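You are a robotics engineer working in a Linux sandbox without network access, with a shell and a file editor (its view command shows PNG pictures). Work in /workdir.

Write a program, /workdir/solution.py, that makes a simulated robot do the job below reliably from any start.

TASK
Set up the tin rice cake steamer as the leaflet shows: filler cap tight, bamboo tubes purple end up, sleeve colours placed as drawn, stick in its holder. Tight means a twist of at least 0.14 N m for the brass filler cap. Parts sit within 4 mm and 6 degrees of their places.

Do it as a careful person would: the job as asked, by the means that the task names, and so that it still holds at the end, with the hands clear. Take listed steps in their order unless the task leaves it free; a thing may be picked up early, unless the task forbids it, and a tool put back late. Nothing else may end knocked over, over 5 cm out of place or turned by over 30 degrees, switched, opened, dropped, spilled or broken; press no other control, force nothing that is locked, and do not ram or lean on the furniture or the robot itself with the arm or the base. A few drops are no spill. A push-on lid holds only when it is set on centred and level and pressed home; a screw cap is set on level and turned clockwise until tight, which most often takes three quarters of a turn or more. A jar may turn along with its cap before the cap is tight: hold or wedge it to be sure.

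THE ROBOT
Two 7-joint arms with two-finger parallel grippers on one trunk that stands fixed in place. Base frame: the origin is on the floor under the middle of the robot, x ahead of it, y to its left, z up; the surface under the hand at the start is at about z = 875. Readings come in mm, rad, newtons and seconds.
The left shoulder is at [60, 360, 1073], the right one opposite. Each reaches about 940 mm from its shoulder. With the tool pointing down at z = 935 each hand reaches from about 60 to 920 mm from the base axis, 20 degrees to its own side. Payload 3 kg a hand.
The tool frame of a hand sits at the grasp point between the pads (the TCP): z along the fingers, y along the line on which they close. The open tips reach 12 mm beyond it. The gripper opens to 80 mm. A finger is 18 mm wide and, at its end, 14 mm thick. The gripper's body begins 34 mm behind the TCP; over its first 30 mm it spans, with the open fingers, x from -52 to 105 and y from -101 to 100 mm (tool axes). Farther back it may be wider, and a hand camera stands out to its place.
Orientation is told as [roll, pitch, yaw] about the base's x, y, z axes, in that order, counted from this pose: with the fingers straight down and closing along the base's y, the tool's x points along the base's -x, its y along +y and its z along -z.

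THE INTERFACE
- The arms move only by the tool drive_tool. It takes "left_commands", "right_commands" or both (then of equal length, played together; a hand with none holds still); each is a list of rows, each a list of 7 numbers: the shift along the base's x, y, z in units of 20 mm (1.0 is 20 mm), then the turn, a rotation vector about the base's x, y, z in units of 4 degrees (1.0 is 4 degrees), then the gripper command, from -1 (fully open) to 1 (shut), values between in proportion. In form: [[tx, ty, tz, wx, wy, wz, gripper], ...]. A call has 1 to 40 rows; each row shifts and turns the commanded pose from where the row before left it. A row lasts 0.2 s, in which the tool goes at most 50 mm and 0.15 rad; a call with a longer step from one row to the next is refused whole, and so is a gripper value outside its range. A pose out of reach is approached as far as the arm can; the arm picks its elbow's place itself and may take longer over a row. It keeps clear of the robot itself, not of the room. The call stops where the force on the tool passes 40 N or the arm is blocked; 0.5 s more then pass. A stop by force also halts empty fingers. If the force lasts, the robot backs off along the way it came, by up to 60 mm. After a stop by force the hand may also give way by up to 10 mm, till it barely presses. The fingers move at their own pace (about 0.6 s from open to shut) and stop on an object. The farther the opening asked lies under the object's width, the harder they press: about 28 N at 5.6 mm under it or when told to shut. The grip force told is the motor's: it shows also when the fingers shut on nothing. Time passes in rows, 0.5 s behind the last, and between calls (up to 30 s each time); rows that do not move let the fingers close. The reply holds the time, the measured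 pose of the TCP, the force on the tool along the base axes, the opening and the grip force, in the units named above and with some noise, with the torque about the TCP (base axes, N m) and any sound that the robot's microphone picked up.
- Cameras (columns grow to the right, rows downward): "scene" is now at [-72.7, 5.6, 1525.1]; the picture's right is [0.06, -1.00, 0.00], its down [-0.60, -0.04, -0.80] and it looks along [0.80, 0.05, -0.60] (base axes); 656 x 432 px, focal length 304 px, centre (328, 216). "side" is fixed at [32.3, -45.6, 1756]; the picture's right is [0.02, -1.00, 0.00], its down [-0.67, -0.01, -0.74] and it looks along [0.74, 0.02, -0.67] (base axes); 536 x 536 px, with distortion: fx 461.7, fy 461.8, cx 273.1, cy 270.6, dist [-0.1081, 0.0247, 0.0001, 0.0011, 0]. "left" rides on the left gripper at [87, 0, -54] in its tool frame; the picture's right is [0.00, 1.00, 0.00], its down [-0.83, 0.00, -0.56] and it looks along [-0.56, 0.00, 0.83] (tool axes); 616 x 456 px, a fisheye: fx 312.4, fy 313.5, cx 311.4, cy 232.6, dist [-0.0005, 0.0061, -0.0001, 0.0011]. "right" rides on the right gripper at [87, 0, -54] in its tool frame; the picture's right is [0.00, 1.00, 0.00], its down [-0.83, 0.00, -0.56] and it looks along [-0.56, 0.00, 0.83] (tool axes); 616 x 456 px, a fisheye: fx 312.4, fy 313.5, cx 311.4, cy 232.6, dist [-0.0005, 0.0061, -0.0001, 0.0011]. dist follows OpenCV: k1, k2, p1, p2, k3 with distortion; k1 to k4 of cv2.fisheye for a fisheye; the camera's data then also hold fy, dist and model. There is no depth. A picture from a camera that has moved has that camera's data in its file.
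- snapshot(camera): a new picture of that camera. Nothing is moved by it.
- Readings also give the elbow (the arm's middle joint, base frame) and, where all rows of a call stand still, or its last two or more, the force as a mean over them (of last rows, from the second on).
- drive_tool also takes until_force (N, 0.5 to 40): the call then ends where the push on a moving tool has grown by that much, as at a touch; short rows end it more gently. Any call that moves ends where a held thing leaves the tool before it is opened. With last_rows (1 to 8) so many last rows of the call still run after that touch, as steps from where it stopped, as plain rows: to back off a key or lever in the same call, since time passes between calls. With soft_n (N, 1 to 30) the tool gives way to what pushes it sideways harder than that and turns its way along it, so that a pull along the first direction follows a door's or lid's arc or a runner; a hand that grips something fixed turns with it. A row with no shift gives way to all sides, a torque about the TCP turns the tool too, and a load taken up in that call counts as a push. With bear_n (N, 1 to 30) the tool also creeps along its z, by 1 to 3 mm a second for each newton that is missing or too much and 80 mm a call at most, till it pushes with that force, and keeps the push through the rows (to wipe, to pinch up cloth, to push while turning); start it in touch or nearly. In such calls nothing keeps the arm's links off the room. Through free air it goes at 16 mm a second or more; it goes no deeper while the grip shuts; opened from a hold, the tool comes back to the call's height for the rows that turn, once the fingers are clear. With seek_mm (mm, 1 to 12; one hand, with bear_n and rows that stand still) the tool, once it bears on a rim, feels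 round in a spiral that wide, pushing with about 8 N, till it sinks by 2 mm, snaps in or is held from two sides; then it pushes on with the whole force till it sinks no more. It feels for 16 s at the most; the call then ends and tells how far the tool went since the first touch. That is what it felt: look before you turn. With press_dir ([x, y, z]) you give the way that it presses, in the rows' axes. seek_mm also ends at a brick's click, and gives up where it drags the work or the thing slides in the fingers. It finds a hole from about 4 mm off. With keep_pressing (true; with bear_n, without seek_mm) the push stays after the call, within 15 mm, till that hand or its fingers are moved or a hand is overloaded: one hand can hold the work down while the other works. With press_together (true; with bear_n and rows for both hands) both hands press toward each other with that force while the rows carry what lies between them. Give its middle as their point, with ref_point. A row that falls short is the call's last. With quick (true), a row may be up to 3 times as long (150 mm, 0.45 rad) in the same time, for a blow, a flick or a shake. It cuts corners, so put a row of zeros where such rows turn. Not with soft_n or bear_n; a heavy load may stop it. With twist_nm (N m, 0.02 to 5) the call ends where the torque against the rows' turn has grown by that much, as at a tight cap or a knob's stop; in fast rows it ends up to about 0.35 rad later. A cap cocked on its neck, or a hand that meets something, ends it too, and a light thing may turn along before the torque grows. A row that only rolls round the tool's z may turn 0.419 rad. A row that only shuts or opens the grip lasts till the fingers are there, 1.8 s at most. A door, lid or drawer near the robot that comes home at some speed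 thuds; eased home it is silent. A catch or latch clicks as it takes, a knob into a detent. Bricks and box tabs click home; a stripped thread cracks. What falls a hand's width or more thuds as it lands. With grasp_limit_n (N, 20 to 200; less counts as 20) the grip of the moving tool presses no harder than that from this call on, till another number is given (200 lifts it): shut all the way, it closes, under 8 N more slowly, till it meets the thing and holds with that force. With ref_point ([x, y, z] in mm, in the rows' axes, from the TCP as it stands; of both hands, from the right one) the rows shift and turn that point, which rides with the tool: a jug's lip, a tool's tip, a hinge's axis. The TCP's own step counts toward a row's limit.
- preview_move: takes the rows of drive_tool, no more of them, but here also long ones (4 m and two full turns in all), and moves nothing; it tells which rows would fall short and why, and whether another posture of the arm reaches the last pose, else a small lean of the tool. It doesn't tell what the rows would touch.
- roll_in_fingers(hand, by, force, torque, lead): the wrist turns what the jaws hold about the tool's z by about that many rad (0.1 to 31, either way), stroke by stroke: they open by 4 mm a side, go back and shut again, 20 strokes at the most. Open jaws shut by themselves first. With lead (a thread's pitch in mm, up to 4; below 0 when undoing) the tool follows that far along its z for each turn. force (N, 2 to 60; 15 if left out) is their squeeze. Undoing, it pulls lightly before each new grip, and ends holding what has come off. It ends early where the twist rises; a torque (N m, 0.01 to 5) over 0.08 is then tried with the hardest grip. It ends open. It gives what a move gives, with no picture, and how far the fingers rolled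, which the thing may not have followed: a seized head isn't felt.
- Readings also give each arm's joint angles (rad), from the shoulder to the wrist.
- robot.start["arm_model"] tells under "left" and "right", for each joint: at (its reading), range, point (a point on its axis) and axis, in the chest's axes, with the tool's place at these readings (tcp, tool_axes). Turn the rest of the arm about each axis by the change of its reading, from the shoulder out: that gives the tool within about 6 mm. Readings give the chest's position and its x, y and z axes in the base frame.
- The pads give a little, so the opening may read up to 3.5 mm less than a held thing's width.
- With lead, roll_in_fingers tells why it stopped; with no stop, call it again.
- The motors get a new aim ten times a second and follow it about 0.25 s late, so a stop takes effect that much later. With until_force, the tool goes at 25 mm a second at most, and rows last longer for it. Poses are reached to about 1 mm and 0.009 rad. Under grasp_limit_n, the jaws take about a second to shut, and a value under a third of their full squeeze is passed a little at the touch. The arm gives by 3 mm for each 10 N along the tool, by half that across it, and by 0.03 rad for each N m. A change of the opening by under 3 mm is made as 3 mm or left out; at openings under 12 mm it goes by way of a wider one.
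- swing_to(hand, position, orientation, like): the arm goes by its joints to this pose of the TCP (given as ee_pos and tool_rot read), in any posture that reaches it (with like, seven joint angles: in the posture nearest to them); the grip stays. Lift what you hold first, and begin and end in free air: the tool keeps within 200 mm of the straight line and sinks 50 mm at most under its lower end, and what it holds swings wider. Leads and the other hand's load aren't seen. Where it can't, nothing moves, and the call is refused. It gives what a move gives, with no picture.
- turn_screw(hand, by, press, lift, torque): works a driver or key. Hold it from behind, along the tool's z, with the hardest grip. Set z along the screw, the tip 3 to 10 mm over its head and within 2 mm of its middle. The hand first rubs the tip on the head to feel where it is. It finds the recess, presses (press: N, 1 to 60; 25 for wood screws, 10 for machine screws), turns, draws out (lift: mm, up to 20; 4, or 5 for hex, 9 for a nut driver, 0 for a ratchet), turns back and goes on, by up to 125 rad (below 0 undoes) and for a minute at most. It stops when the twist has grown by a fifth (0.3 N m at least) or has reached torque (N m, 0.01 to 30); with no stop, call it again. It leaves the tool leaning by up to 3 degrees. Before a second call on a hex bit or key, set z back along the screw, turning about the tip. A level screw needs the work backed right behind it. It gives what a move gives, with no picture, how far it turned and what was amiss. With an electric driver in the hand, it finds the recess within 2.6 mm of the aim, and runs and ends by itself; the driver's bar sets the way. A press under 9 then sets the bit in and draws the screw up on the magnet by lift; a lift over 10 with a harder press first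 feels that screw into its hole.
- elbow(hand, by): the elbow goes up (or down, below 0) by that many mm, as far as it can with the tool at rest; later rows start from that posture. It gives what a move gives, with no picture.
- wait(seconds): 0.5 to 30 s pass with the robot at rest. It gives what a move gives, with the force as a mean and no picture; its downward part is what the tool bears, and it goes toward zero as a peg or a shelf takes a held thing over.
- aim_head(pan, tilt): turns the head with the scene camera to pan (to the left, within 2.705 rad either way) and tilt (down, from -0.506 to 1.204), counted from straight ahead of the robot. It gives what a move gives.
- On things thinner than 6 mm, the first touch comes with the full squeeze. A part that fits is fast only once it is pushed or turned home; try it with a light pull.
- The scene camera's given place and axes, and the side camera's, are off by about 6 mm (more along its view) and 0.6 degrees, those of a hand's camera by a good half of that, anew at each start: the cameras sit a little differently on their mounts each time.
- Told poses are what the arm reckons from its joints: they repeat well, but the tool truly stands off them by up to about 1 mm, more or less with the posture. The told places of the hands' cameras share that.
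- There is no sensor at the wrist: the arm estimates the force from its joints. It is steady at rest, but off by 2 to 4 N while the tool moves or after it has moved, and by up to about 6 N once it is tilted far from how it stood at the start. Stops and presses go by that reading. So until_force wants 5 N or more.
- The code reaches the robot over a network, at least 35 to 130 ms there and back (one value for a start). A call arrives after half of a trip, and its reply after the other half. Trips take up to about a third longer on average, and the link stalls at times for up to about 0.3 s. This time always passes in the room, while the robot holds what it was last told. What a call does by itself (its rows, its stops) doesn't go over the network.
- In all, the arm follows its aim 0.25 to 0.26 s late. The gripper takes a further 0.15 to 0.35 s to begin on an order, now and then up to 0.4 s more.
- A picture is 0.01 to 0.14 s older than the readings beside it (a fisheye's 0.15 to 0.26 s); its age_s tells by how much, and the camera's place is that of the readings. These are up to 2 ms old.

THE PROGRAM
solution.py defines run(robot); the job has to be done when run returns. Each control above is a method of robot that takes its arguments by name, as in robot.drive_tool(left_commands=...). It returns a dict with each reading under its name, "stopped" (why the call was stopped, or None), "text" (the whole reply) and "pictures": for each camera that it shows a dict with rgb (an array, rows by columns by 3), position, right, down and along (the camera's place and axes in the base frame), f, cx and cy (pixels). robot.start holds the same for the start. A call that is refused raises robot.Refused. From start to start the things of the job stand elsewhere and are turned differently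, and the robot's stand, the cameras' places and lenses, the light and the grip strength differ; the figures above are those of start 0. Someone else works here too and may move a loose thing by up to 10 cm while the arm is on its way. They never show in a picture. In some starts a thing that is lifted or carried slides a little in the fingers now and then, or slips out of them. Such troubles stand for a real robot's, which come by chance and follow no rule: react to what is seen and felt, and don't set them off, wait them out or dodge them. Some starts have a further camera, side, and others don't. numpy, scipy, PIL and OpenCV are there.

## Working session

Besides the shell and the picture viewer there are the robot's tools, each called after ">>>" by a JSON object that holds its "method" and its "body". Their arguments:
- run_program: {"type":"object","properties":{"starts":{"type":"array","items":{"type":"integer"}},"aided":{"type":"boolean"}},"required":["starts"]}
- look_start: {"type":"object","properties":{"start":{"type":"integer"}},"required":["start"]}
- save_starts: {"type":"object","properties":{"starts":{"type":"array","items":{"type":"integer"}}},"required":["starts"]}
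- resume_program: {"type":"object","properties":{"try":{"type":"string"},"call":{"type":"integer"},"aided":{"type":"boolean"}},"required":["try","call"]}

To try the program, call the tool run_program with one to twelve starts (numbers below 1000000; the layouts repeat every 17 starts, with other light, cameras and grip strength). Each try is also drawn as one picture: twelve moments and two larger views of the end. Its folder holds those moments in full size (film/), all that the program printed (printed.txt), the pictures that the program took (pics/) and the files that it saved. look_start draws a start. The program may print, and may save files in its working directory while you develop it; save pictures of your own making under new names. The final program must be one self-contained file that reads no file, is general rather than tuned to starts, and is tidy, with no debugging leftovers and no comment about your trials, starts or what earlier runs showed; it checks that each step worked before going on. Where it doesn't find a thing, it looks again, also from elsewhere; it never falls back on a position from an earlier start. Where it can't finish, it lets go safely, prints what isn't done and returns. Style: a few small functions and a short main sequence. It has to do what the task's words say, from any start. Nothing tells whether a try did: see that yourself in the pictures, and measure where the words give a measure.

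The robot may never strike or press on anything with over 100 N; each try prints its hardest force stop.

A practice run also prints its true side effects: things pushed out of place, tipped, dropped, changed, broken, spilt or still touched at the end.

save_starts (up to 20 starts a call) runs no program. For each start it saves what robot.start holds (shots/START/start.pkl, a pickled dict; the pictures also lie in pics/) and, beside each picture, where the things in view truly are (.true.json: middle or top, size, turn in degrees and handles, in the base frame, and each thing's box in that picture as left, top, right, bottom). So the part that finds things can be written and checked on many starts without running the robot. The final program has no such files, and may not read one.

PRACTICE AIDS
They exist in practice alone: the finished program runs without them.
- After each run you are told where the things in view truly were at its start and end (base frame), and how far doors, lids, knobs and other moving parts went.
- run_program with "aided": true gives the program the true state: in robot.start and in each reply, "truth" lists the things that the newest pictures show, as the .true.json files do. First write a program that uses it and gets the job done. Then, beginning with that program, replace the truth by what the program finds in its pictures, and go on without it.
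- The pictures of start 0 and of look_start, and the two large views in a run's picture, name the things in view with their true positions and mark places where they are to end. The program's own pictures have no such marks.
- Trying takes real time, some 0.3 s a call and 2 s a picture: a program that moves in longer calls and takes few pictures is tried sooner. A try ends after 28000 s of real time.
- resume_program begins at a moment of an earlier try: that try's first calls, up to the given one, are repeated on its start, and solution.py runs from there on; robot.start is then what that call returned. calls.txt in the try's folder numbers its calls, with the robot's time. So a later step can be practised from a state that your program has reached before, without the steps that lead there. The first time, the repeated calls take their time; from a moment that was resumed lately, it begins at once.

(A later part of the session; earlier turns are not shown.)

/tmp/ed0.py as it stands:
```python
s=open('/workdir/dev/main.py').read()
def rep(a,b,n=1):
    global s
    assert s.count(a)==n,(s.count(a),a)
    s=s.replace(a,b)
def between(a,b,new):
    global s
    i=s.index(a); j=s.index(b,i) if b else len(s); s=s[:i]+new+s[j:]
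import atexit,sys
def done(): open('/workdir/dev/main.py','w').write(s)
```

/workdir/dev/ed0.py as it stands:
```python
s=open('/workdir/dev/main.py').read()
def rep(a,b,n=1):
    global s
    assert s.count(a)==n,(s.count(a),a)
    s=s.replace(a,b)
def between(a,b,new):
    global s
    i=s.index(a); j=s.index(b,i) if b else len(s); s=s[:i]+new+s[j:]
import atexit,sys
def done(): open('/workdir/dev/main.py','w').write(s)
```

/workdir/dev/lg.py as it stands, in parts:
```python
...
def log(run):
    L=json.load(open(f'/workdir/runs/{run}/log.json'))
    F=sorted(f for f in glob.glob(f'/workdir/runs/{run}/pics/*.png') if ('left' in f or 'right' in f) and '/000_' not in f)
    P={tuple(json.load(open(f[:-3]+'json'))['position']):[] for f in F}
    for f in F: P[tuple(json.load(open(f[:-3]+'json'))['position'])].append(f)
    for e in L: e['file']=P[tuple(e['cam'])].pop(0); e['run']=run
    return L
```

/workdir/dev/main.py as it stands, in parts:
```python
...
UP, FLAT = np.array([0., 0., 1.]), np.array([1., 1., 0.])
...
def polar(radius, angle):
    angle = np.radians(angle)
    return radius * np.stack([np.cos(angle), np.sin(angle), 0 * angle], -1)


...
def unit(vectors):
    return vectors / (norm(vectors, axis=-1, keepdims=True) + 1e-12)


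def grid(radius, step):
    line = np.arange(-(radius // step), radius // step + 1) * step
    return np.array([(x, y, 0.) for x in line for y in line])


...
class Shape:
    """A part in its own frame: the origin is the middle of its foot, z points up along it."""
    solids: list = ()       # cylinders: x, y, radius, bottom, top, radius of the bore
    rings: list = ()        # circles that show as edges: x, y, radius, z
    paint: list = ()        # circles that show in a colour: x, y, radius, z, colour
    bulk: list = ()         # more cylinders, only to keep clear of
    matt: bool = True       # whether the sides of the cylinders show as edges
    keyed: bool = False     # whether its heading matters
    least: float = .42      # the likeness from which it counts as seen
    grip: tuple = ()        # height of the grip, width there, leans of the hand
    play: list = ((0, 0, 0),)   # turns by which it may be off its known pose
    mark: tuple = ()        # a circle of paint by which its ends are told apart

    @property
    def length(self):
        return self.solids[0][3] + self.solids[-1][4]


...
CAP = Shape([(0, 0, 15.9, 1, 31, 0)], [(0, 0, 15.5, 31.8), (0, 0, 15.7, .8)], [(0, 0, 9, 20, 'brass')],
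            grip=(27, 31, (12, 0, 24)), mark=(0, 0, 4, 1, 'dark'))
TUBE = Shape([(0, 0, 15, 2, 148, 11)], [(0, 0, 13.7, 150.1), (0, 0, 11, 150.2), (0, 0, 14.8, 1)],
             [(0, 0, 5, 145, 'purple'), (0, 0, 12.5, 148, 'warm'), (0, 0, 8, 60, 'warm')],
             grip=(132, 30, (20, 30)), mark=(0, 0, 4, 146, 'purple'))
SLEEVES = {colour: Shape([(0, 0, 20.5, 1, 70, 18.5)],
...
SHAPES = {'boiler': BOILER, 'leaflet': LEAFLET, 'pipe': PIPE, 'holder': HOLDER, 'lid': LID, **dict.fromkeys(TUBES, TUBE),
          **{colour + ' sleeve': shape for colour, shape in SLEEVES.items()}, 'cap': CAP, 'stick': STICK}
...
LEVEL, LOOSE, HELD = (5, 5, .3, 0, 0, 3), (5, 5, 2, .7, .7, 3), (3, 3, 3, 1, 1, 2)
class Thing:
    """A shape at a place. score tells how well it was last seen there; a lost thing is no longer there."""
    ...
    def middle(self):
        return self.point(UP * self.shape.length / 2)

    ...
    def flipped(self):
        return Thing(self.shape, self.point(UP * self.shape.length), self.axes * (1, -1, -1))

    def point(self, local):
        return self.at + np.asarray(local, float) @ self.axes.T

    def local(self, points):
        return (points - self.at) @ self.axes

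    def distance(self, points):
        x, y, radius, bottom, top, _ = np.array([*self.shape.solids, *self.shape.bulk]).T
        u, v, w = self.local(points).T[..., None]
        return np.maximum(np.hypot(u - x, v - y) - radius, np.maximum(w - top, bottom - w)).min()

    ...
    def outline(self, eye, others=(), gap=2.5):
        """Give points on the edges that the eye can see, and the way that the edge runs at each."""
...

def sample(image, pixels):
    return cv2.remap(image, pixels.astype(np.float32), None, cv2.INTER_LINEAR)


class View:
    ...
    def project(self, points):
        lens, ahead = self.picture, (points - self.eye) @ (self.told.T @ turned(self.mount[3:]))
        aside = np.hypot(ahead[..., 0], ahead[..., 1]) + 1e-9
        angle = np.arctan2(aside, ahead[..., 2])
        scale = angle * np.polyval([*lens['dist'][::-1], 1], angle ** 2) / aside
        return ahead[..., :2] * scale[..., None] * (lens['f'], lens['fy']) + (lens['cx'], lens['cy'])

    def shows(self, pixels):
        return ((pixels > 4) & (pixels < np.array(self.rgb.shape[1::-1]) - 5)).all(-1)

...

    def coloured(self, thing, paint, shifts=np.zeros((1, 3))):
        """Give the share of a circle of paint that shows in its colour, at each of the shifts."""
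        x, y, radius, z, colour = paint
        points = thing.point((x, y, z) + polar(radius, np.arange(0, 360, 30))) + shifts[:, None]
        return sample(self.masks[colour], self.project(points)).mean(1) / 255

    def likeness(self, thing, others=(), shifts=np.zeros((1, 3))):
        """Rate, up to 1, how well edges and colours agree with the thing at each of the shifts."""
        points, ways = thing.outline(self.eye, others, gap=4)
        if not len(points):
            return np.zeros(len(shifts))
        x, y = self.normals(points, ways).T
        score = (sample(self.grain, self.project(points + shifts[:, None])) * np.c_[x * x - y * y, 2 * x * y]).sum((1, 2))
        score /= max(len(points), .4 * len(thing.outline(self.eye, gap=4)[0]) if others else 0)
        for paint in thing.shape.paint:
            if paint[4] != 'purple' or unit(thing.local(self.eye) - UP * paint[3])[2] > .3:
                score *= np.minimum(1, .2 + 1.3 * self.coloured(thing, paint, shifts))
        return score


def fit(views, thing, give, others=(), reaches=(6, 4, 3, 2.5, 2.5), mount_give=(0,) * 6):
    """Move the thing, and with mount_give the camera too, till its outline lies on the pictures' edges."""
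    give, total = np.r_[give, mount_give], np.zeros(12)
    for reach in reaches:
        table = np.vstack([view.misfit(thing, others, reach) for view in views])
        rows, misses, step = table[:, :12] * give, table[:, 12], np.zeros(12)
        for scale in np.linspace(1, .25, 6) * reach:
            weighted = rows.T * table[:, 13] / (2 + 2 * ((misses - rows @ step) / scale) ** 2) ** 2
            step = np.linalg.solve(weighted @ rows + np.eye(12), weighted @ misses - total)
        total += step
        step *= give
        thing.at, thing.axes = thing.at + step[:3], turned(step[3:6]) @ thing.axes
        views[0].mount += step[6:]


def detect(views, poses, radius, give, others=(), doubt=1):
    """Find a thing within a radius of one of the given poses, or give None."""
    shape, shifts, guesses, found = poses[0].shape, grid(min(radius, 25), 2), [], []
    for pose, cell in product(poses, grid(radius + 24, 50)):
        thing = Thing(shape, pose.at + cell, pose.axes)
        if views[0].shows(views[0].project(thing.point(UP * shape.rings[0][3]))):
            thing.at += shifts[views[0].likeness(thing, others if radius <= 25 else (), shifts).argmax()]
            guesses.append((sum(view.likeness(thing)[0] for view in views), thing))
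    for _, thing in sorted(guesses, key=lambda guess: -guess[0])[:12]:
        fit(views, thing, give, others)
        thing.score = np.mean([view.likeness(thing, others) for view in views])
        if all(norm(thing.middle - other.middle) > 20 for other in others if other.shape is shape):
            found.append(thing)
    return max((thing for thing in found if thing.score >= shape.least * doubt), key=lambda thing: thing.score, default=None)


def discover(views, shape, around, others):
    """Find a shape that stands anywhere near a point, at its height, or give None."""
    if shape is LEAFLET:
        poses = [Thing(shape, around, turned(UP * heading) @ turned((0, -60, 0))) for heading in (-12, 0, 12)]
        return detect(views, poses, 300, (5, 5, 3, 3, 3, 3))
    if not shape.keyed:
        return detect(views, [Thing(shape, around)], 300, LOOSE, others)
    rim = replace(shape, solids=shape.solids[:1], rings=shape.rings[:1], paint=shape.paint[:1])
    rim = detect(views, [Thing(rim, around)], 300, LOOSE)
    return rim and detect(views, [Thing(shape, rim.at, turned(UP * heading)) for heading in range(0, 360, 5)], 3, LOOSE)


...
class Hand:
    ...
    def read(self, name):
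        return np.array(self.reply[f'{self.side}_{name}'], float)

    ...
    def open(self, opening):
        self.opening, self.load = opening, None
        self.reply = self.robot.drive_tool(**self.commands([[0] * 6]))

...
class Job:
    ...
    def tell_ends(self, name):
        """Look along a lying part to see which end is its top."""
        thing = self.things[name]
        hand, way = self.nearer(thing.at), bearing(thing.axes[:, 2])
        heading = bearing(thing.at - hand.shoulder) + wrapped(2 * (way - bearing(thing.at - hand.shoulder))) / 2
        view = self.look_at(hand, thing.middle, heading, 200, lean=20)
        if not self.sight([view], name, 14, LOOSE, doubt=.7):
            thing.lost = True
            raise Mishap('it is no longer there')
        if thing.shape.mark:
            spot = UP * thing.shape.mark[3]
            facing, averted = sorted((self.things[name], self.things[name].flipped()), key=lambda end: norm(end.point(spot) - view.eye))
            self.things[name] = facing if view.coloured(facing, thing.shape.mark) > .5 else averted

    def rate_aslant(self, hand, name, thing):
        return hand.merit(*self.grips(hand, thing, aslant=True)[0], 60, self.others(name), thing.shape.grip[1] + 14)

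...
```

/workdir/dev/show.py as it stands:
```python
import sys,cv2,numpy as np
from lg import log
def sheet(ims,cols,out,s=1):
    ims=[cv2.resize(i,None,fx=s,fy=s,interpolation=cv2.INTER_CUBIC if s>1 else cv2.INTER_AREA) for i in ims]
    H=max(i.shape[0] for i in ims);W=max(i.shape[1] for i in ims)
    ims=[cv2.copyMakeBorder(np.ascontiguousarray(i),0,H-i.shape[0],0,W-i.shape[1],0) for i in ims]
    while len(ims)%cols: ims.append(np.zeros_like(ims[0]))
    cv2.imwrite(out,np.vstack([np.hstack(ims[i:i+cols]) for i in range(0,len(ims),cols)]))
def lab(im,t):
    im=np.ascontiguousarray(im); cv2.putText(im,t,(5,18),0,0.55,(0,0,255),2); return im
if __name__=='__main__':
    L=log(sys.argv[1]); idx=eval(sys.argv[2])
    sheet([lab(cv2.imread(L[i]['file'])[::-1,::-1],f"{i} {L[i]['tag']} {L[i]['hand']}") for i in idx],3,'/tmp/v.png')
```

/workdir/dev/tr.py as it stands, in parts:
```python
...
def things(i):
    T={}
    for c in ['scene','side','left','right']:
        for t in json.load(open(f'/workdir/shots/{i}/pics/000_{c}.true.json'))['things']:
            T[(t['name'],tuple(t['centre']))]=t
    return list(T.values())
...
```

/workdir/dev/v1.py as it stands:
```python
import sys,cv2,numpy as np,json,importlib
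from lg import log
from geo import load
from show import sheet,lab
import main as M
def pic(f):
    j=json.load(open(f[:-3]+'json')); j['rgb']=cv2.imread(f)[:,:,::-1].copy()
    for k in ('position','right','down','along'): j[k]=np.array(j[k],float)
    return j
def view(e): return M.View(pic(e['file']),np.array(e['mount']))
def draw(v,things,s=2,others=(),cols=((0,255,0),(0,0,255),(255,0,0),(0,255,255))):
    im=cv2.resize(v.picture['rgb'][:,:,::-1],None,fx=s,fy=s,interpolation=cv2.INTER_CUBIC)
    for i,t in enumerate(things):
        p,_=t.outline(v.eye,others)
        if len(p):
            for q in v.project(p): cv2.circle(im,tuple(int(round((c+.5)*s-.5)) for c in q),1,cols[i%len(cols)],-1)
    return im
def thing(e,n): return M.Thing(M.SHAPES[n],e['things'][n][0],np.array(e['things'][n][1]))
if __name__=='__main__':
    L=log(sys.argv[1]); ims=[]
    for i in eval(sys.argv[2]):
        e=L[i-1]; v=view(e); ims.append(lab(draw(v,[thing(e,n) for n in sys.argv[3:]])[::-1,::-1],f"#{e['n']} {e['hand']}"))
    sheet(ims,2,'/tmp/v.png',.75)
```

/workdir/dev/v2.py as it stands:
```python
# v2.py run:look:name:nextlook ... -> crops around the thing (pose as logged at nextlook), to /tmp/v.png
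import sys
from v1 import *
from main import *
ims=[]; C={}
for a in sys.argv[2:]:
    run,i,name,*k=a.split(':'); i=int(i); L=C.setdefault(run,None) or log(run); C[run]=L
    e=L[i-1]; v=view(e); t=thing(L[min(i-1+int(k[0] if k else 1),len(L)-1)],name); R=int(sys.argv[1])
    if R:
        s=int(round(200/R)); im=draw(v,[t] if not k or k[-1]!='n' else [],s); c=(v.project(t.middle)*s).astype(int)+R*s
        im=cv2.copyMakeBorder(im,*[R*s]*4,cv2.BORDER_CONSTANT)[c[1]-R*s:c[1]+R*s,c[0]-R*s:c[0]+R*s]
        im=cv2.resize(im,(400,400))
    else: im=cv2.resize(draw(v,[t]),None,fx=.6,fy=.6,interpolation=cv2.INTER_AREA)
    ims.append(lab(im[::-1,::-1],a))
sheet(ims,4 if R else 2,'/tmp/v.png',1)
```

View /tmp/v1.png

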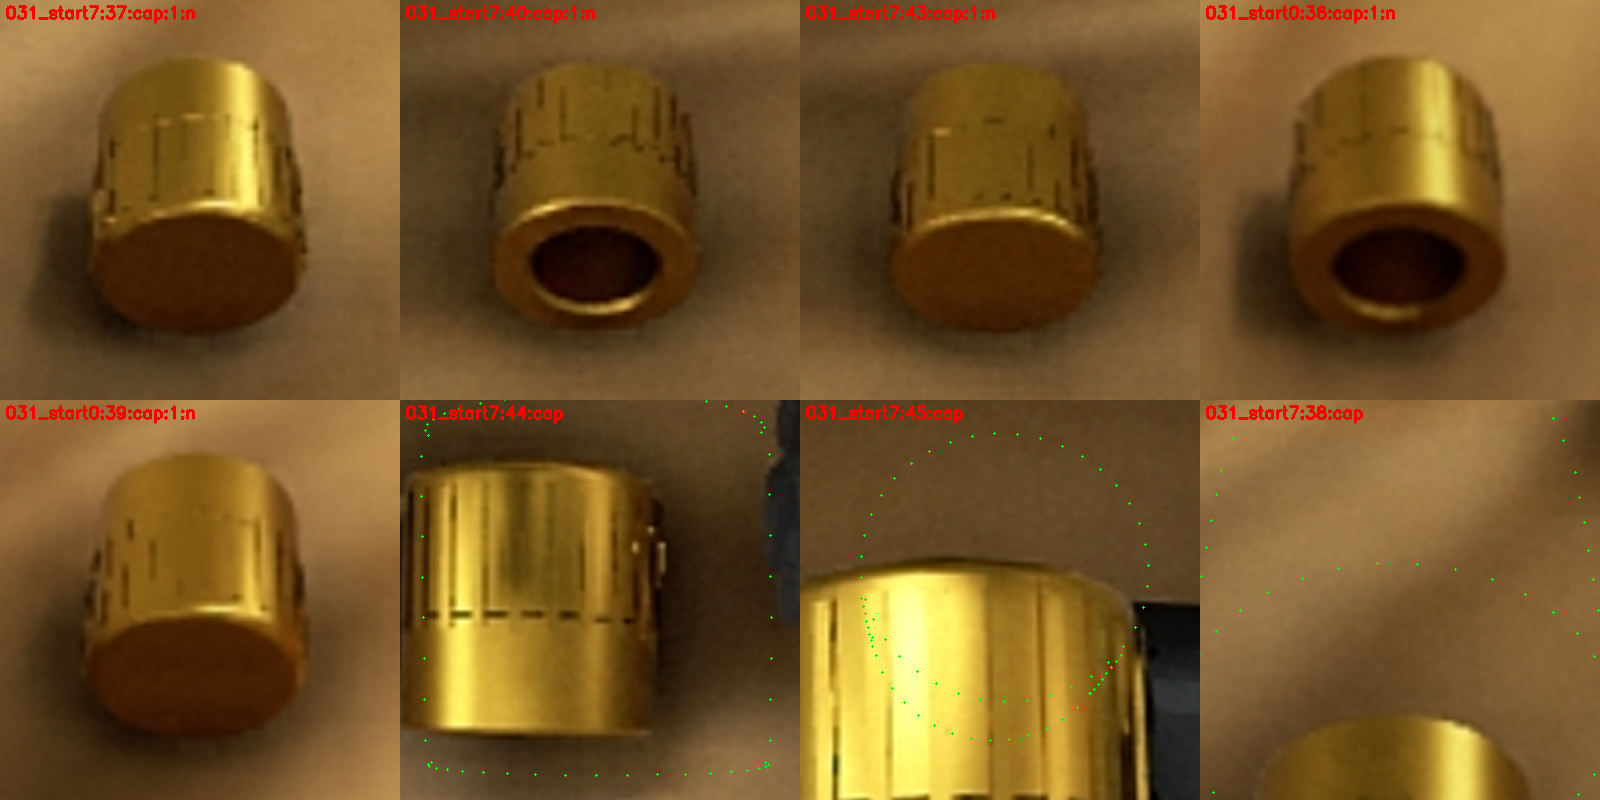

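View /tmp/v.png

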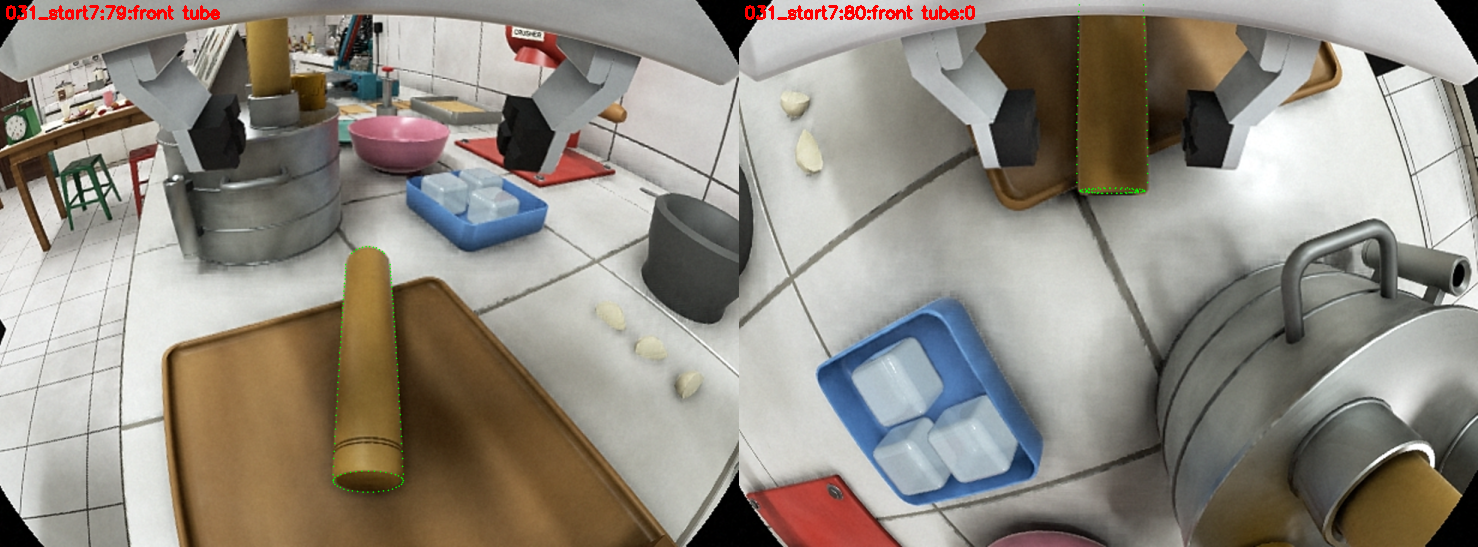

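```bash
cd /workdir; cat > /tmp/ed.py <<'E'
exec(open('/workdir/dev/ed0.py').read())
rep("    mark: tuple = ()        # a circle of paint by which its ends are told apart","    mark: object = None     # a shape that shows at one of its ends only")
rep("mark=(0, 0, 4, 1, 'dark'))","mark=Shape(rings=[(0, 0, 10, 0)]))")
rep("mark=(0, 0, 4, 146, 'purple'))","mark=Shape([], [(0, 0, 11, 150)], [(0, 0, 4, 146, 'purple')]))")
rep('''def sample(image, pixels):
    return cv2.remap(image, pixels.astype(np.float32), None, cv2.INTER_LINEAR)''','''def sample(image, pixels, outside=0):
    return cv2.remap(image, pixels.astype(np.float32), None, cv2.INTER_LINEAR, borderValue=outside)''')
between('''    def coloured(self''','''    def likeness(''','')
between('''        score /= max(len(points), .4''','''def fit(views''','''        whole = len(thing.outline(self.eye, gap=4)[0] if others else points)
        score /= max(self.shows(self.project(points)).sum(), .4 * whole)
        for x, y, radius, z, colour in thing.shape.paint:
            if colour != 'purple' or unit(thing.local(self.eye) - (x, y, z))[2] > .3:
                points = thing.point((x, y, z) + polar(radius, np.arange(0, 360, 30))) + shifts[:, None]
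                score *= np.minimum(1, .2 + sample(self.masks[colour], self.project(points), 255).mean(1) / 200)
        return score


''')
between('''def detect(views''','''def discover(views''','''def detect(views, poses, radius, give, others=(), doubt=1):
    """Find a thing within a radius of one of the given poses, or give None."""
    shape, shifts, guesses, wide = poses[0].shape, grid(min(radius, 25), 2), [], radius > 25

    def free(thing):
        return not wide or all(other.distance(thing.middle[None]) > 8 for other in others)

    for pose, cell in product(poses, grid(radius + 24, 50)):
        thing = Thing(shape, pose.at + cell, pose.axes)
        if views[0].shows(views[0].project(thing.point(UP * shape.rings[0][3]))):
            thing.at += shifts[views[0].likeness(thing, () if wide else others, shifts).argmax()]
            if free(thing):
                guesses.append((sum(view.likeness(thing)[0] for view in views), thing))
    guesses = [thing for _, thing in sorted(guesses, key=lambda guess: -guess[0])[:12]]
    for thing in guesses:
        fit(views, thing, give, others)
        thing.score = np.mean([view.likeness(thing, others) for view in views]) * free(thing)
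    return max((thing for thing in guesses if thing.score >= shape.least * doubt), key=lambda thing: thing.score, default=None)


''')
between('''        if thing.shape.mark:''','''    def rate_aslant(''','''        thing, mark = self.things[name], thing.shape.mark
        if mark:
            facing, averted = sorted((thing, thing.flipped()), key=lambda end: norm(end.point(UP * mark.rings[0][3]) - view.eye))
            marked = view.likeness(Thing(mark, facing.at, facing.axes), shifts=grid(2, 1)).max() > .4
            self.things[name] = facing if marked else averted

''')
done()
E
python3 /tmp/ed.py; sed -n '/STEP put in the yellow/,$p' runs/031_start3/out.txt | tail -n +15 | grep -v "by refresh\|POSTURE\|SHORT .* travel\|  MISHAP" | head -32 | cut -c1-150; cat > dev/l2.py <<'E'
from v1 import *
from main import *
import glob
for run in sys.argv[1:]:
    L=log(run)
    for i,e in enumerate(L[:-1]):
        if 'tell_ends' in e['caller']:
            v=view(e)
            for n in e['things']:
                if n in SHAPES and SHAPES[n].mark and thing(e,n).lying:
                    t=thing(e,n); t=detect([v],[t],14,LOOSE,doubt=.7); mark=SHAPES[n].mark
                    if not t: continue
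                    facing, averted = sorted((t, t.flipped()), key=lambda end: norm(end.point(UP * mark.rings[0][3]) - v.eye))
                    print(run,e['n'],n,round(t.score,2),round(v.likeness(Thing(mark, facing.at, facing.axes), shifts=grid(2, 1)).max(),2))
E
dev/py dev/l2.py 031_start7 031_start0 031_start3 031_start12 029_start3 029_start12 | awk '{printf "%s%s", $0, (NR%3?" | ":"\n")}'
```

```text
   SEE sleeve #106 left r300 0.14 LOW by search [ 694.3 -315.9  881.3] d tilt 0.1 ERR [ 2.3 -3.   0.3] tt 0 2.3s
   SEE sleeve #106 left r200 0.48 by search [753.7 -83.6 901. ] d tilt 92.6 ERR [ 3.2 -2.4 -2.6] tt 90 54.0s
   SEE sleeve #108 right r14 0.72 by tell_ends [752.9 -81.5 902.7] d[-0.8  2.2  1.7] tilt 91.8 ERR [ 1.6 -0.6 -0.4] tt 90 0.1s
   CHOOSE right [726.6 -23.2 900.7] [114.3   0. ] room 13.7 stretch 666
   SEE sleeve #109 right r14 0.65 by pick [752.9 -81.3 903.5] d[-0.1  0.2  0.8] tilt 90.9 ERR [ 1.4 -0.4  1. ] tt 90 0.0s
   LOAD sleeve #110 right 0.69 tcp in thing [ 0.3 -1.6 63.8] tilt 90.4 w 39.2 ERR [1.4 0.2 1.3] tt 90
   CHOOSE right [716.2 -78.7 901.5] [210.8   0. ] room 14.5 stretch 632
   STOP right put_down [716.9 -78.4 901.6] to [716.2 -78.7 883.5] [210.9   0.1] F [-1.3  0.6  0.6] w 39.2 stopped in row 13 (right hand): the force on
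   SEE sleeve #111 right r14 0.66 by tell_ends [772.8 -46.  902.4] d[ 1.5 -0.9  0.9] tilt 90.4 ERR [0.7 0.3 0.2] tt 90 0.1s
   CHOOSE right [717.7 -78.4 902. ] [210.4 -48. ] room 12.3 stretch 505
   SEE sleeve #112 right r14 0.73 by pick [773.4 -46.3 902.9] d[ 0.6 -0.3  0.5] tilt 90.2 ERR [1.2 0.1 0.7] tt 90 0.1s
   LOAD sleeve #113 right 0.76 tcp in thing [-1.  -0.9 64.2] tilt 90.0 w 39.4 ERR [1.5 0.9 0.4] tt 90
   CHOOSE right [713.9 -48.9 945.2] [25.5 42. ] room 25.3 stretch 521
   STOP right put_down [712.5 -49.3 943.7] to [713.9 -48.9 927.2] [25.4 42.2] F [ 2.  -0.1  1.4] w 39.4 stopped in row 13 (right hand): the force on  
   CHOOSE left [713.6 -48.2 945. ] [-22.  20.] room 13.2 stretch 626
   SEE sleeve #114 left r14 0.71 by pick [713.4 -50.  881.4] d[-0.2 -1.8  0.4] tilt 0.4 ERR [-0.4 -1.1  0.4] tt 180 0.1s
   LOAD sleeve #115 left 0.68 tcp in thing [ 0.2  0.9 64.2] tilt 0.3 w 40.5 ERR [ 0.2 -1.   0.3] tt 180
   CHOOSE left [ 759.7  233.8 1109.2] [-70.2  20.1] room 12.3 stretch 671
   LOAD sleeve #116 left 0.67 tcp in thing [-0.4 -0.1 64.7] tilt 0.2 w 40.5 ERR [-0.1 -0.6  0.5] tt 180
   SEE tube #116 left r8 0.75 by insert [757.4 233.5 981.9] d[-1.1 -0.1 -1.1] tilt 0.1 ERR [ 0.4 -1.4 -1.1] tt 0 0.0s
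   SEE lid #117 left r12 0.55 by inspect [737.7 188.4 973. ] d[-0.2  0.3  0. ] tilt 0.0 ERR [-0.3 -0.6  0. ] tt 0 dyaw -1.3 0.2s
   SEE sleeve #117 left r10 0.53 by in_place [ 757.1  233.6 1007.3] d[-0.5 -0.7  0.3] tilt 0.2 ERR [ 0.1 -0.5  0.3] tt 180 0.1s
STEP put in the blue sleeve 1292.2 cpu 277
   CHOOSE right [ 690.2 -312.9  946.3] [44.3 20. ] room 12.3 stretch 505
   SEE sleeve #120 right r14 0.79 by pick [ 692.4 -312.9  881.4] d[ 2.6 -0.1 -0.9] tilt 0.1 ERR [0.5 0.1 0.4] tt 0 0.0s
   LOAD sleeve #121 right 0.68 tcp in thing [ 0.5  0.2 64.7] tilt 0.1 w 39.4 ERR [1.2 0.7 0.6] tt 0
   CHOOSE right [715.4 -47.9 945.8] [25.5 20. ] room 39.7 stretch 579
   STOP right put_down [716.2 -48.8 945.5] to [715.4 -47.9 927.8] [26.  20.3] F [ 0.4 -1.8  1.6] w 39.4 stopped in row 14 (right hand): the force on  
   CHOOSE left [716.2 -49.2 945. ] [-41.9  20. ] room 12.5 stretch 628
   SEE sleeve #122 left r14 0.79 by pick [715.5 -50.  880.8] d[-0.7 -0.8 -0.2] tilt 0.4 ERR [-0.3 -1.1 -0.2] tt 0 0.0s
   LOAD sleeve #123 left 0.70 tcp in thing [ 0.4  1.2 63.7] tilt 0.4 w 40.2 ERR [-0.4 -1.   0.1] tt 0
   CHOOSE left [ 761.8  144.2 1108.7] [-57.2  19.9] room 8.1 stretch 671
031_start7 37 cap 0.52 0.2 | 031_start7 40 cap 0.53 0.76 | 031_start7 43 cap 0.54 0.27
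031_start7 79 front tube 0.69 0.1 | 031_start7 86 front tube 0.69 0.08 | 031_start7 93 front tube 0.7 0.1
031_start7 100 front tube 0.68 0.08 | 031_start7 113 front tube 0.69 0.09 | 031_start7 120 front tube 0.71 0.09
031_start0 36 cap 0.66 0.76 | 031_start0 39 cap 0.5 0.24 | 031_start0 47 cap 0.51 0.29
031_start0 55 cap 0.5 0.27 | 031_start0 63 cap 0.53 0.26 | 031_start0 66 cap 0.51 0.68
031_start0 69 cap 0.5 0.28 | 031_start0 83 cap 0.47 0.23 | 031_start3 35 cap 0.68 0.8
031_start3 38 cap 0.53 0.16 | 031_start3 74 front tube 0.55 0.77 | 031_start3 77 front tube 0.37 0.18
031_start3 80 front tube 0.46 0.24 | 031_start3 86 front tube 0.49 0.41 | 031_start3 92 front tube 0.65 0.37
031_start12 32 cap 0.59 0.78 | 031_start12 35 cap 0.53 0.23 | 031_start12 38 cap 0.55 0.21
031_start12 43 cap 0.49 0.22 | 031_start12 50 cap 0.46 0.28 | 031_start12 53 cap 0.58 0.67
031_start12 56 cap 0.71 0.75 | 031_start12 63 cap 0.68 0.81 | 031_start12 70 cap 0.63 0.79
031_start12 77 cap 0.68 0.76 | 031_start12 119 front tube 0.68 0.46 | 031_start12 122 front tube 0.38 0.53
031_start12 126 front tube 0.71 0.5 | 031_start12 133 front tube 0.68 0.46 | 029_start3 30 cap 0.6 0.75
029_start3 36 cap 0.64 0.73 | 029_start3 42 cap 0.6 0.76 | 029_start3 48 cap 0.58 0.77
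029_start3 52 cap 0.6 0.73 | 029_start12 32 cap 0.63 0.78 | 029_start12 38 cap 0.67 0.79
029_start12 42 cap 0.68 0.8 | 029_start12 48 cap 0.63 0.79 | 029_start12 54 cap 0.66 0.77
029_start12 60 cap 0.66 0.76 | 
```

```bash
cd /workdir; dev/py dev/v2.py 100 "031_start3:74:front tube:1:n" "031_start3:77:front tube:1:n" "031_start3:80:front tube:1:n" "031_start3:86:front tube:1:n" "031_start3:92:front tube:1:n" "031_start12:119:front tube:1:n" "031_start12:122:front tube:1:n" "031_start12:126:front tube:1:n"; tail -32 runs/031_start3/out.txt | grep -v POSTURE | head -12 | cut -c1-150; echo; dev/ex 031_start3 "TIPPED front" 24 140; echo; grep -v "^  " runs/031_start12/out.txt | cut -c1-80 | uniq -c
```

```text
put in the blue sleeve: the left hand cannot look there
   SEE lid #144 left r12 0.48 by inspect [737.8 188.3 973. ] d[-0.1 -0.2 -0. ] tilt 0.0 ERR [-0.2 -0.7 -0. ] tt 0 dyaw -1.4 0.3s
   SEE sleeve #146 right r8 0.71 by refresh [ 692.2 -247.6  882.5] d[ 2.3  1.1 -0. ] tilt 0.4 ERR [0.4 1.5 1.5] tt 0 0.1s
   SEE sleeve #146 right r8 0.18 LOW by refresh [919.2 186.4 898.8] d[-0.7 -1.3  0. ] tilt 89.6 ERR [ 154.6    6.5 -143. ] tt 0 0.0s
   SEE stick #146 right r8 0.59 by refresh [ 803.9 -377.4  881.3] d[11.  -6.2  0. ] tilt 4.2 ERR [ 4.  -2.4  0.5] tt 0 0.2s
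   SEE sleeve #147 left r300 0.23 LOW by search [860.2  92.  880.5] d tilt 0.0 ERR [  99.2  -53.  -126.5] tt 0 3.0s
   SEE sleeve #147 left r200 0.42 by search [938.1 177.5 897.3] d tilt 90.7 ERR [ 173.9   -2.3 -145.1] tt 0 57.6s
put in the blue sleeve: the left hand cannot look there
   SEE lid #149 left r12 0.48 by inspect [737.7 188.3 973. ] d[-0.1 -0.   0. ] tilt 0.0 ERR [-0.3 -0.7  0. ] tt 0 dyaw -1.3 0.3s
   SEE sleeve #151 right r8 0.75 by refresh [ 692.  -248.   882.5] d[ 2.1  0.7 -0. ] tilt 0.4 ERR [0.1 1.1 1.5] tt 0 0.1s
   SEE sleeve #151 right r8 0.06 LOW by refresh [934.9 172.  897.3] d[-3.2 -5.5  0. ] tilt 90.7 ERR [ 171.9   -7.9 -145.1] tt 0 0.1s
   SEE stick #151 right r8 0.58 by refresh [ 803.8 -377.7  881.3] d[10.9 -6.5  0. ] tilt 4.2 ERR [ 3.9 -2.7  0.5] tt 0 0.4s

  TIPPED front tube [695.4 -78.9 881. ] [([671.0, -52.0, 900.0], 87)]
put in the front tube: dropped on purpose
   SEE tube #72 right r300 0.05 LOW by search [ 660.4 -179.1  881.3] d tilt 0.5 ERR [ -10.  -126.9   56.3] tt 87 2.7s
   SEE tube #72 right r200 0.64 by search [ 721.3 -107.2  896.3] d tilt 87.9 ERR [ 0.4  0.7 -1. ] tt 87 52.4s
   SEE tube #74 right r14 0.56 by tell_ends [ 723.7 -105.8  897.1] d[2.4 1.5 0.9] tilt 87.4 ERR [1.5 0.9 0.5] tt 87 0.0s
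   CHOOSE right [633.5  -9.6 904.6] [133.2   0. ] room 17.6 stretch 592
   SEE tube #75 right r14 0.58 by pick [ 723.4 -106.2  897.3] d[-0.4 -0.4  0.2] tilt 87.4 ERR [1.2 0.5 0.7] tt 87 0.0s
   LOAD tube #76 right 0.34 tcp in thing [ -1.4   0.9 130.9] tilt 86.8 w 28.9 ERR [0.8 0.8 0.3] tt 87
   CHOOSE right [683.8 -36.1 904.7] [150.4   0. ] room 14.1 stretch 621
   STOP right put_down [684.5 -36.1 898.1] to [683.8 -36.1 886.7] [150.4  -0.2] F [ 0.  -1.9  0.8] w 28.9 stopped in row 15 (right hand): th
   SEE tube #77 right r14 0.38 by tell_ends [793.5 -97.9 890.7] d[-4.7  2.7  0.9] tilt 87.0 ERR [-4.5  4.4 -1.4] tt 90 0.1s
   CHOOSE right [777.9 -89.  893.2] [-29.9   0. ] room 3.9 stretch 685
   SEE tube #78 right r14 0.54 by pick [672.5 -28.5 899.6] d[ 8.9 -5.2  1. ] tilt 92.7 ERR [ 4.5 -0.8  0. ] tt 90 0.0s
   LOAD tube #79 right 0.18 tcp in thing [ -0.8   1.3 135.9] tilt 92.7 w 28.9 ERR [ 1.  -0.   3.4] tt 90
   CHOOSE right [688.1 -31.6 888.9] [148.6   0. ] room 1.9 stretch 625
   STOP right put_down [688.2 -31.  894.8] to [688.1 -31.6 870.9] [148.3  -0.1] F [-0.7  1.3  0.6] w 28.9 stopped in row 11 (right hand): th
   SEE tube #80 right r14 0.46 by tell_ends [800.6 -97.9 901.7] d[-4.1  2.6 -0.6] tilt 92.9 ERR [-4.4  4.   1.9] tt 90 0.0s
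   CHOOSE right [785.2 -88.6 902.3] [-31.3   0. ] room 8.5 stretch 693
   SEE tube #81 right r14 0.53 by pick [679.9 -24.8 893.5] d[ 7.3 -4.7 -0.5] tilt 87.3 ERR [ 2.8 -0.8  1. ] tt 90 0.0s
   LOAD tube #82 right 0.25 tcp in thing [ -4.4  -2.  136.3] tilt 87.5 w 28.9 ERR [-0.5  0.8 -1.1] tt 90
   CHOOSE right [673.9 -45.7 906.6] [163.9   0. ] room 13.9 stretch 609
   STOP right put_down [674.7 -45.9 901.9] to [673.9 -45.7 888.6] [163.7   0.1] F [-1.7 -0.9  0.7] w 28.9 stopped in row 15 (right hand): th
put in the front tube: there is no room to stand it up
   SEE tube #86 right r14 0.36 by tell_ends [803.4 -81.6 890.9] d[-2.1  1.5 -0.2] tilt 87.2 ERR [-0.6  1.  -1.5] tt 90 0.1s

      1 STEP find the parts 0.0 cpu 0
      1 STEP read the leaflet 77.8 cpu 29
      1 STEP put on the lid 83.3 cpu 29
      1 STEP put on the cap 154.5 cpu 33
      1 put on the cap: dropped on purpose
      5 put on the cap: the fingers met something
      1 put on the cap: it slipped out of the fingers
      1 STEP tighten the cap 947.0 cpu 244
      1 STEP put in the left tube 1113.5 cpu 245
      1 STEP put in the right tube 1184.0 cpu 249
      1 STEP put in the front tube 1253.7 cpu 254
      1 put in the front tube: dropped on purpose
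      1 put in the front tube: the left arm did not get through
      1 While lifting the hand: the left arm did not get through
      1 put in the front tube: it slipped out of the fingers
      1 STEP put in the yellow sleeve 1610.8 cpu 390
      1 STEP put in the blue sleeve 1689.1 cpu 395
      1 STEP put in the red sleeve 1772.4 cpu 400
      1 put in the red sleeve: dropped on purpose
      1 STEP put in the stick 1998.4 cpu 469
      1 put in the stick: dropped on purpose
      1 put in the stick: it is no longer there
      2 put in the stick: there is no room for the right hand
      4 put in the stick: it is no longer there
      1 Not done: put in the stick, and all that follows it.
```

View /tmp/v.png

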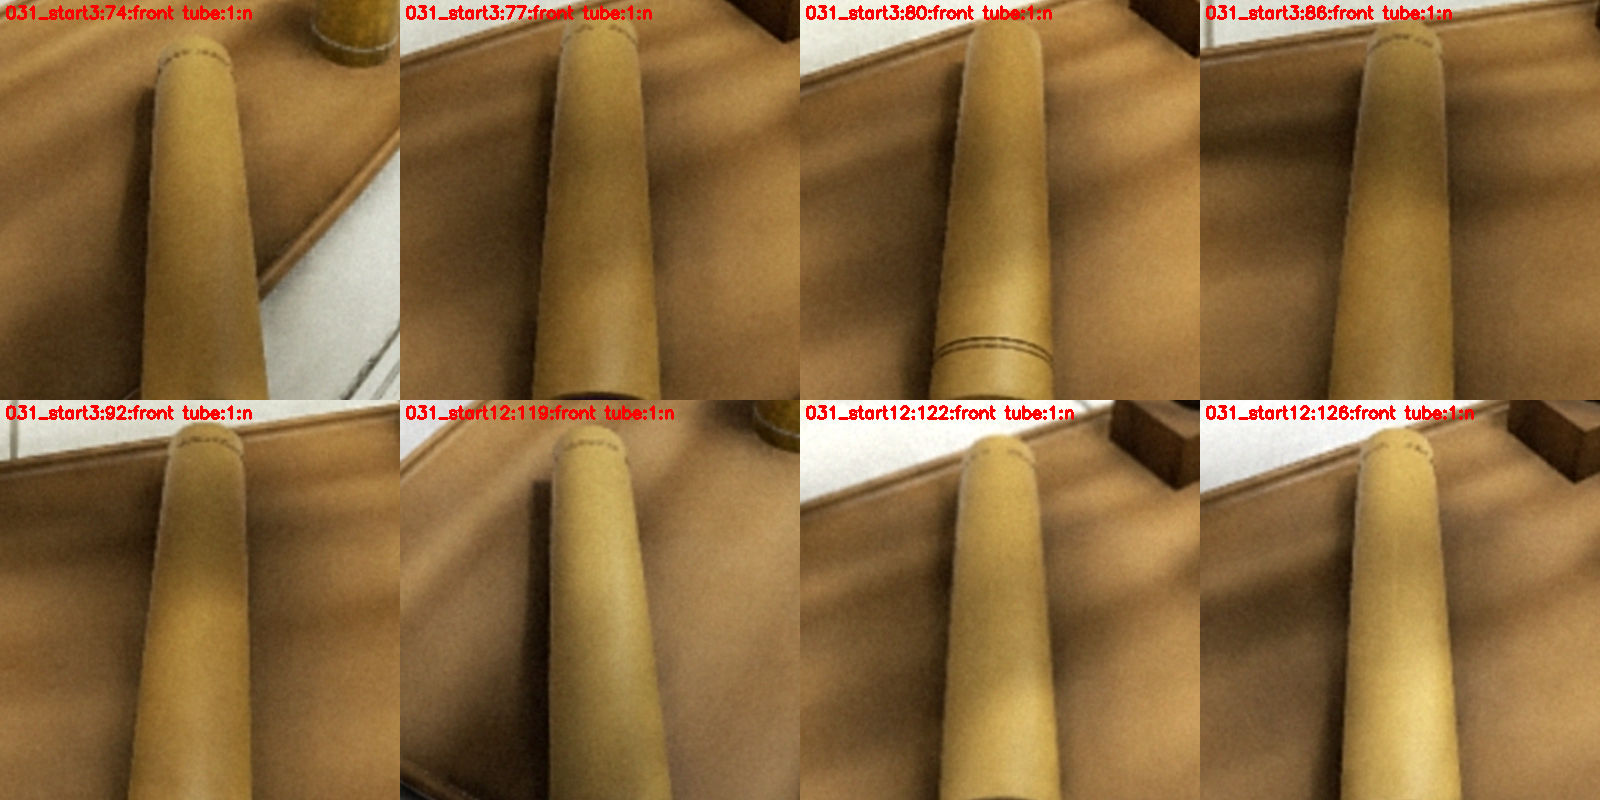

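```bash
cd /workdir; sed -n '/STEP put in the blue/,$p' runs/031_start3/out.txt | grep -v "by refresh\|POSTURE\|SHORT .* travel" | sed -n 11,20p | cut -c1-160; grep -h "by in_place" runs/031_*/out.txt | cut -c1-130 | awk '{print $2,$6,$7}' | sort | awk '{a[$1]=a[$1]" "$2}END{for(k in a)print k,a[k]}'; dev/ex 031_start12 "TIPPED cap" 200 | grep -B4 "met something" | head -16; dev/ex 031_start12 "TIPPED front" 200 | grep -B5 -A3 "did not get through" | head -16 | cut -c1-200
```

```text
   LOAD sleeve #124 left 0.70 tcp in thing [ 0.1  0.7 63.9] tilt 0.6 w 40.2 ERR [-0.1 -0.3 -0.2] tt 0
   SEE tube #124 left r8 0.74 by insert [761.4 142.7 981.9] d[ 1.2 -1.  -1.1] tilt 0.3 ERR [ 0.4 -2.  -1.1] tt 0 0.0s
   SEE lid #125 left r12 0.48 by inspect [737.5 188.3 973. ] d[-0.2 -0.   0. ] tilt 0.0 ERR [-0.5 -0.7  0. ] tt 0 dyaw -1.4 0.3s
   SEE sleeve #125 left r10 0.39 LOW by in_place [ 761.4  143.6 1007.1] d[ 1.5 -0.   0.1] tilt 0.3 ERR [ 0.5 -1.2  0.1] tt 0 0.1s
put in the blue sleeve: it is not in its place
   SEE lid #127 left r12 0.46 by inspect [737.9 188.3 973. ] d[ 0.3 -0.  -0. ] tilt 0.0 ERR [-0.1 -0.7 -0. ] tt 0 dyaw -1.8 0.2s
   SEE lid #129 left r12 0.48 by inspect [737.7 188.4 973. ] d[-0.1  0.1  0. ] tilt 0.0 ERR [-0.3 -0.6  0. ] tt 0 dyaw -1.2 0.3s
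   SEE sleeve #129 left r10 0.39 LOW by in_place [ 760.8  144.2 1007. ] d[ 0.5  0.4 -0. ] tilt 0.2 ERR [-0.1 -0.7 -0. ] tt 0 0.1s
   SEE sleeve #132 left r300 0.31 LOW by search [921.  136.7 881.2] d tilt 0.1 ERR [ 160.    -8.3 -125.8] tt 0 2.8s
   SEE sleeve #132 left r200 0.42 by search [909.6 137.3 899.1] d tilt 90.8 ERR [ 183.6   -7.8 -143.4] tt 0 55.4s
cap  0.64 0.67 0.70 0.70 0.72 0.73
lid  0.58 0.60 0.61 0.61
tube  0.55 0.57 0.62 0.66 0.68 0.70 0.71 0.72
sleeve  0.39 0.39 0.45 0.52 0.53 0.69
   SEE cap #38 left r14 0.55 by tell_ends [676.7  11.4 897. ] d[-1.1 -1.9  0.4] tilt 88.7 ERR [-1.  -0.9  0.3] tt 91 0.0s
   CHOOSE right [695.8  -7.7 898.6] [-45. -48.] room 5.5 stretch 702
   SEE cap #39 right r14 0.56 by pick [676.4  12.7 897.4] d[-0.3  1.2  0.4] tilt 88.7 ERR [-1.2  0.4  0.7] tt 91 0.0s
   STOP right pick [700.3  -5.7 929. ] to [695.6  -6.4 899. ] [-45.2 -47.3] F [-2.2 -0.3 -0.3] w 43.2 stopped in row 4 (right hand): the arm was bl 
put on the cap: the fingers met something
   SEE cap #43 left r14 0.49 by tell_ends [676.9  11.6 897.3] d[ 0.4 -1.  -0.1] tilt 88.7 ERR [-0.9 -0.7  0.7] tt 91 0.0s
   CHOOSE right [695.8  -7.6 898.9] [-45.4 -48. ] room 5.2 stretch 701
   SEE cap #44 right r14 0.58 by pick [676.5  13.  897.6] d[-0.4  1.3  0.3] tilt 88.7 ERR [-1.2  0.7  1. ] tt 91 0.0s
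   STOP right pick [700.9  -6.4 928.1] to [695.6  -6.1 899.2] [-45.1 -46.9] F [-2.1 -0.8 -1.2] w 44.9 stopped in row 4 (right hand): the arm was bl 
put on the cap: the fingers met something
--
   SEE cap #56 left r14 0.71 by tell_ends [662.5  27.  898. ] d[-0.7 -1.7 -0.4] tilt 90.9 ERR [-1.2 -0.2  0.7] tt 91 0.0s
   CHOOSE right [681.7   8.  898.5] [-44.6 -48. ] room 6.9 stretch 694
   SEE cap #57 right r14 0.60 by pick [662.5  27.9 898.5] d[0.  0.9 0.6] tilt 90.9 ERR [-1.1  0.7  1.3] tt 91 0.0s
   STOP right pick [686.8  10.3 922. ] to [681.8   9.1 899.1] [-44.5 -47.4] F [-2.6 -1.3 -0.6] w 45.9 stopped in row 5 (right hand): the arm was bl 
put on the cap: the fingers met something
   LOAD tube #121 right 0.36 tcp in thing [  1.6  -3.1 127.9] tilt 90.3 w 28.9 ERR [-1.5  4.5  0.7] tt 90
   CHOOSE right [643.2  -2.7 898.5] [151.2  -0.3] room 11.5 stretch 601
   STOP right put_down [643.6  -2.7 899.8] to [643.2  -2.7 880.5] [151.1   0. ] F [-0.2  0.2  1.7] w 28.9 stopped in row 13 (right hand): the force on  
   SEE tube #122 right r14 0.39 by tell_ends [759.6 -66.1 896.1] d[ 4.7 -0.4 -0.5] tilt 90.0 ERR [-0.4  1.3  0.1] tt 90 0.0s
   CHOOSE left [744.  -57.1 897.6] [-29.9   0. ] room 4.2 stretch 719
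put in the front tube: the left arm did not get through
   SHORT left clear_hands [ 729.5  -32.9 1074.7] to [ 730.8  -33.2 1119.9] [-28.2  -0. ] F [ 0.2  0.9 -0.1] w 55.4  [0.494, 1.028, 0.129, 0.459, -0.106, 1.66, 0.058]
While lifting the hand: the left arm did not get through
   SEE tube #126 left r14 0.71 by tell_ends [627.4   7.9 896.4] d[-2.2 -0.8  0.3] tilt 89.8 ERR [-2.5  0.6  0.8] tt 90 0.0s
   CHOOSE right [643.   -1.1 898. ] [150.2 -48. ] room 8.3 stretch 540
   SEE tube #127 right r14 0.73 by pick [759.8 -65.2 896.8] d[ 2.1  1.3 -0.3] tilt 90.2 ERR [-0.3  2.2  0.6] tt 90 0.0s
```

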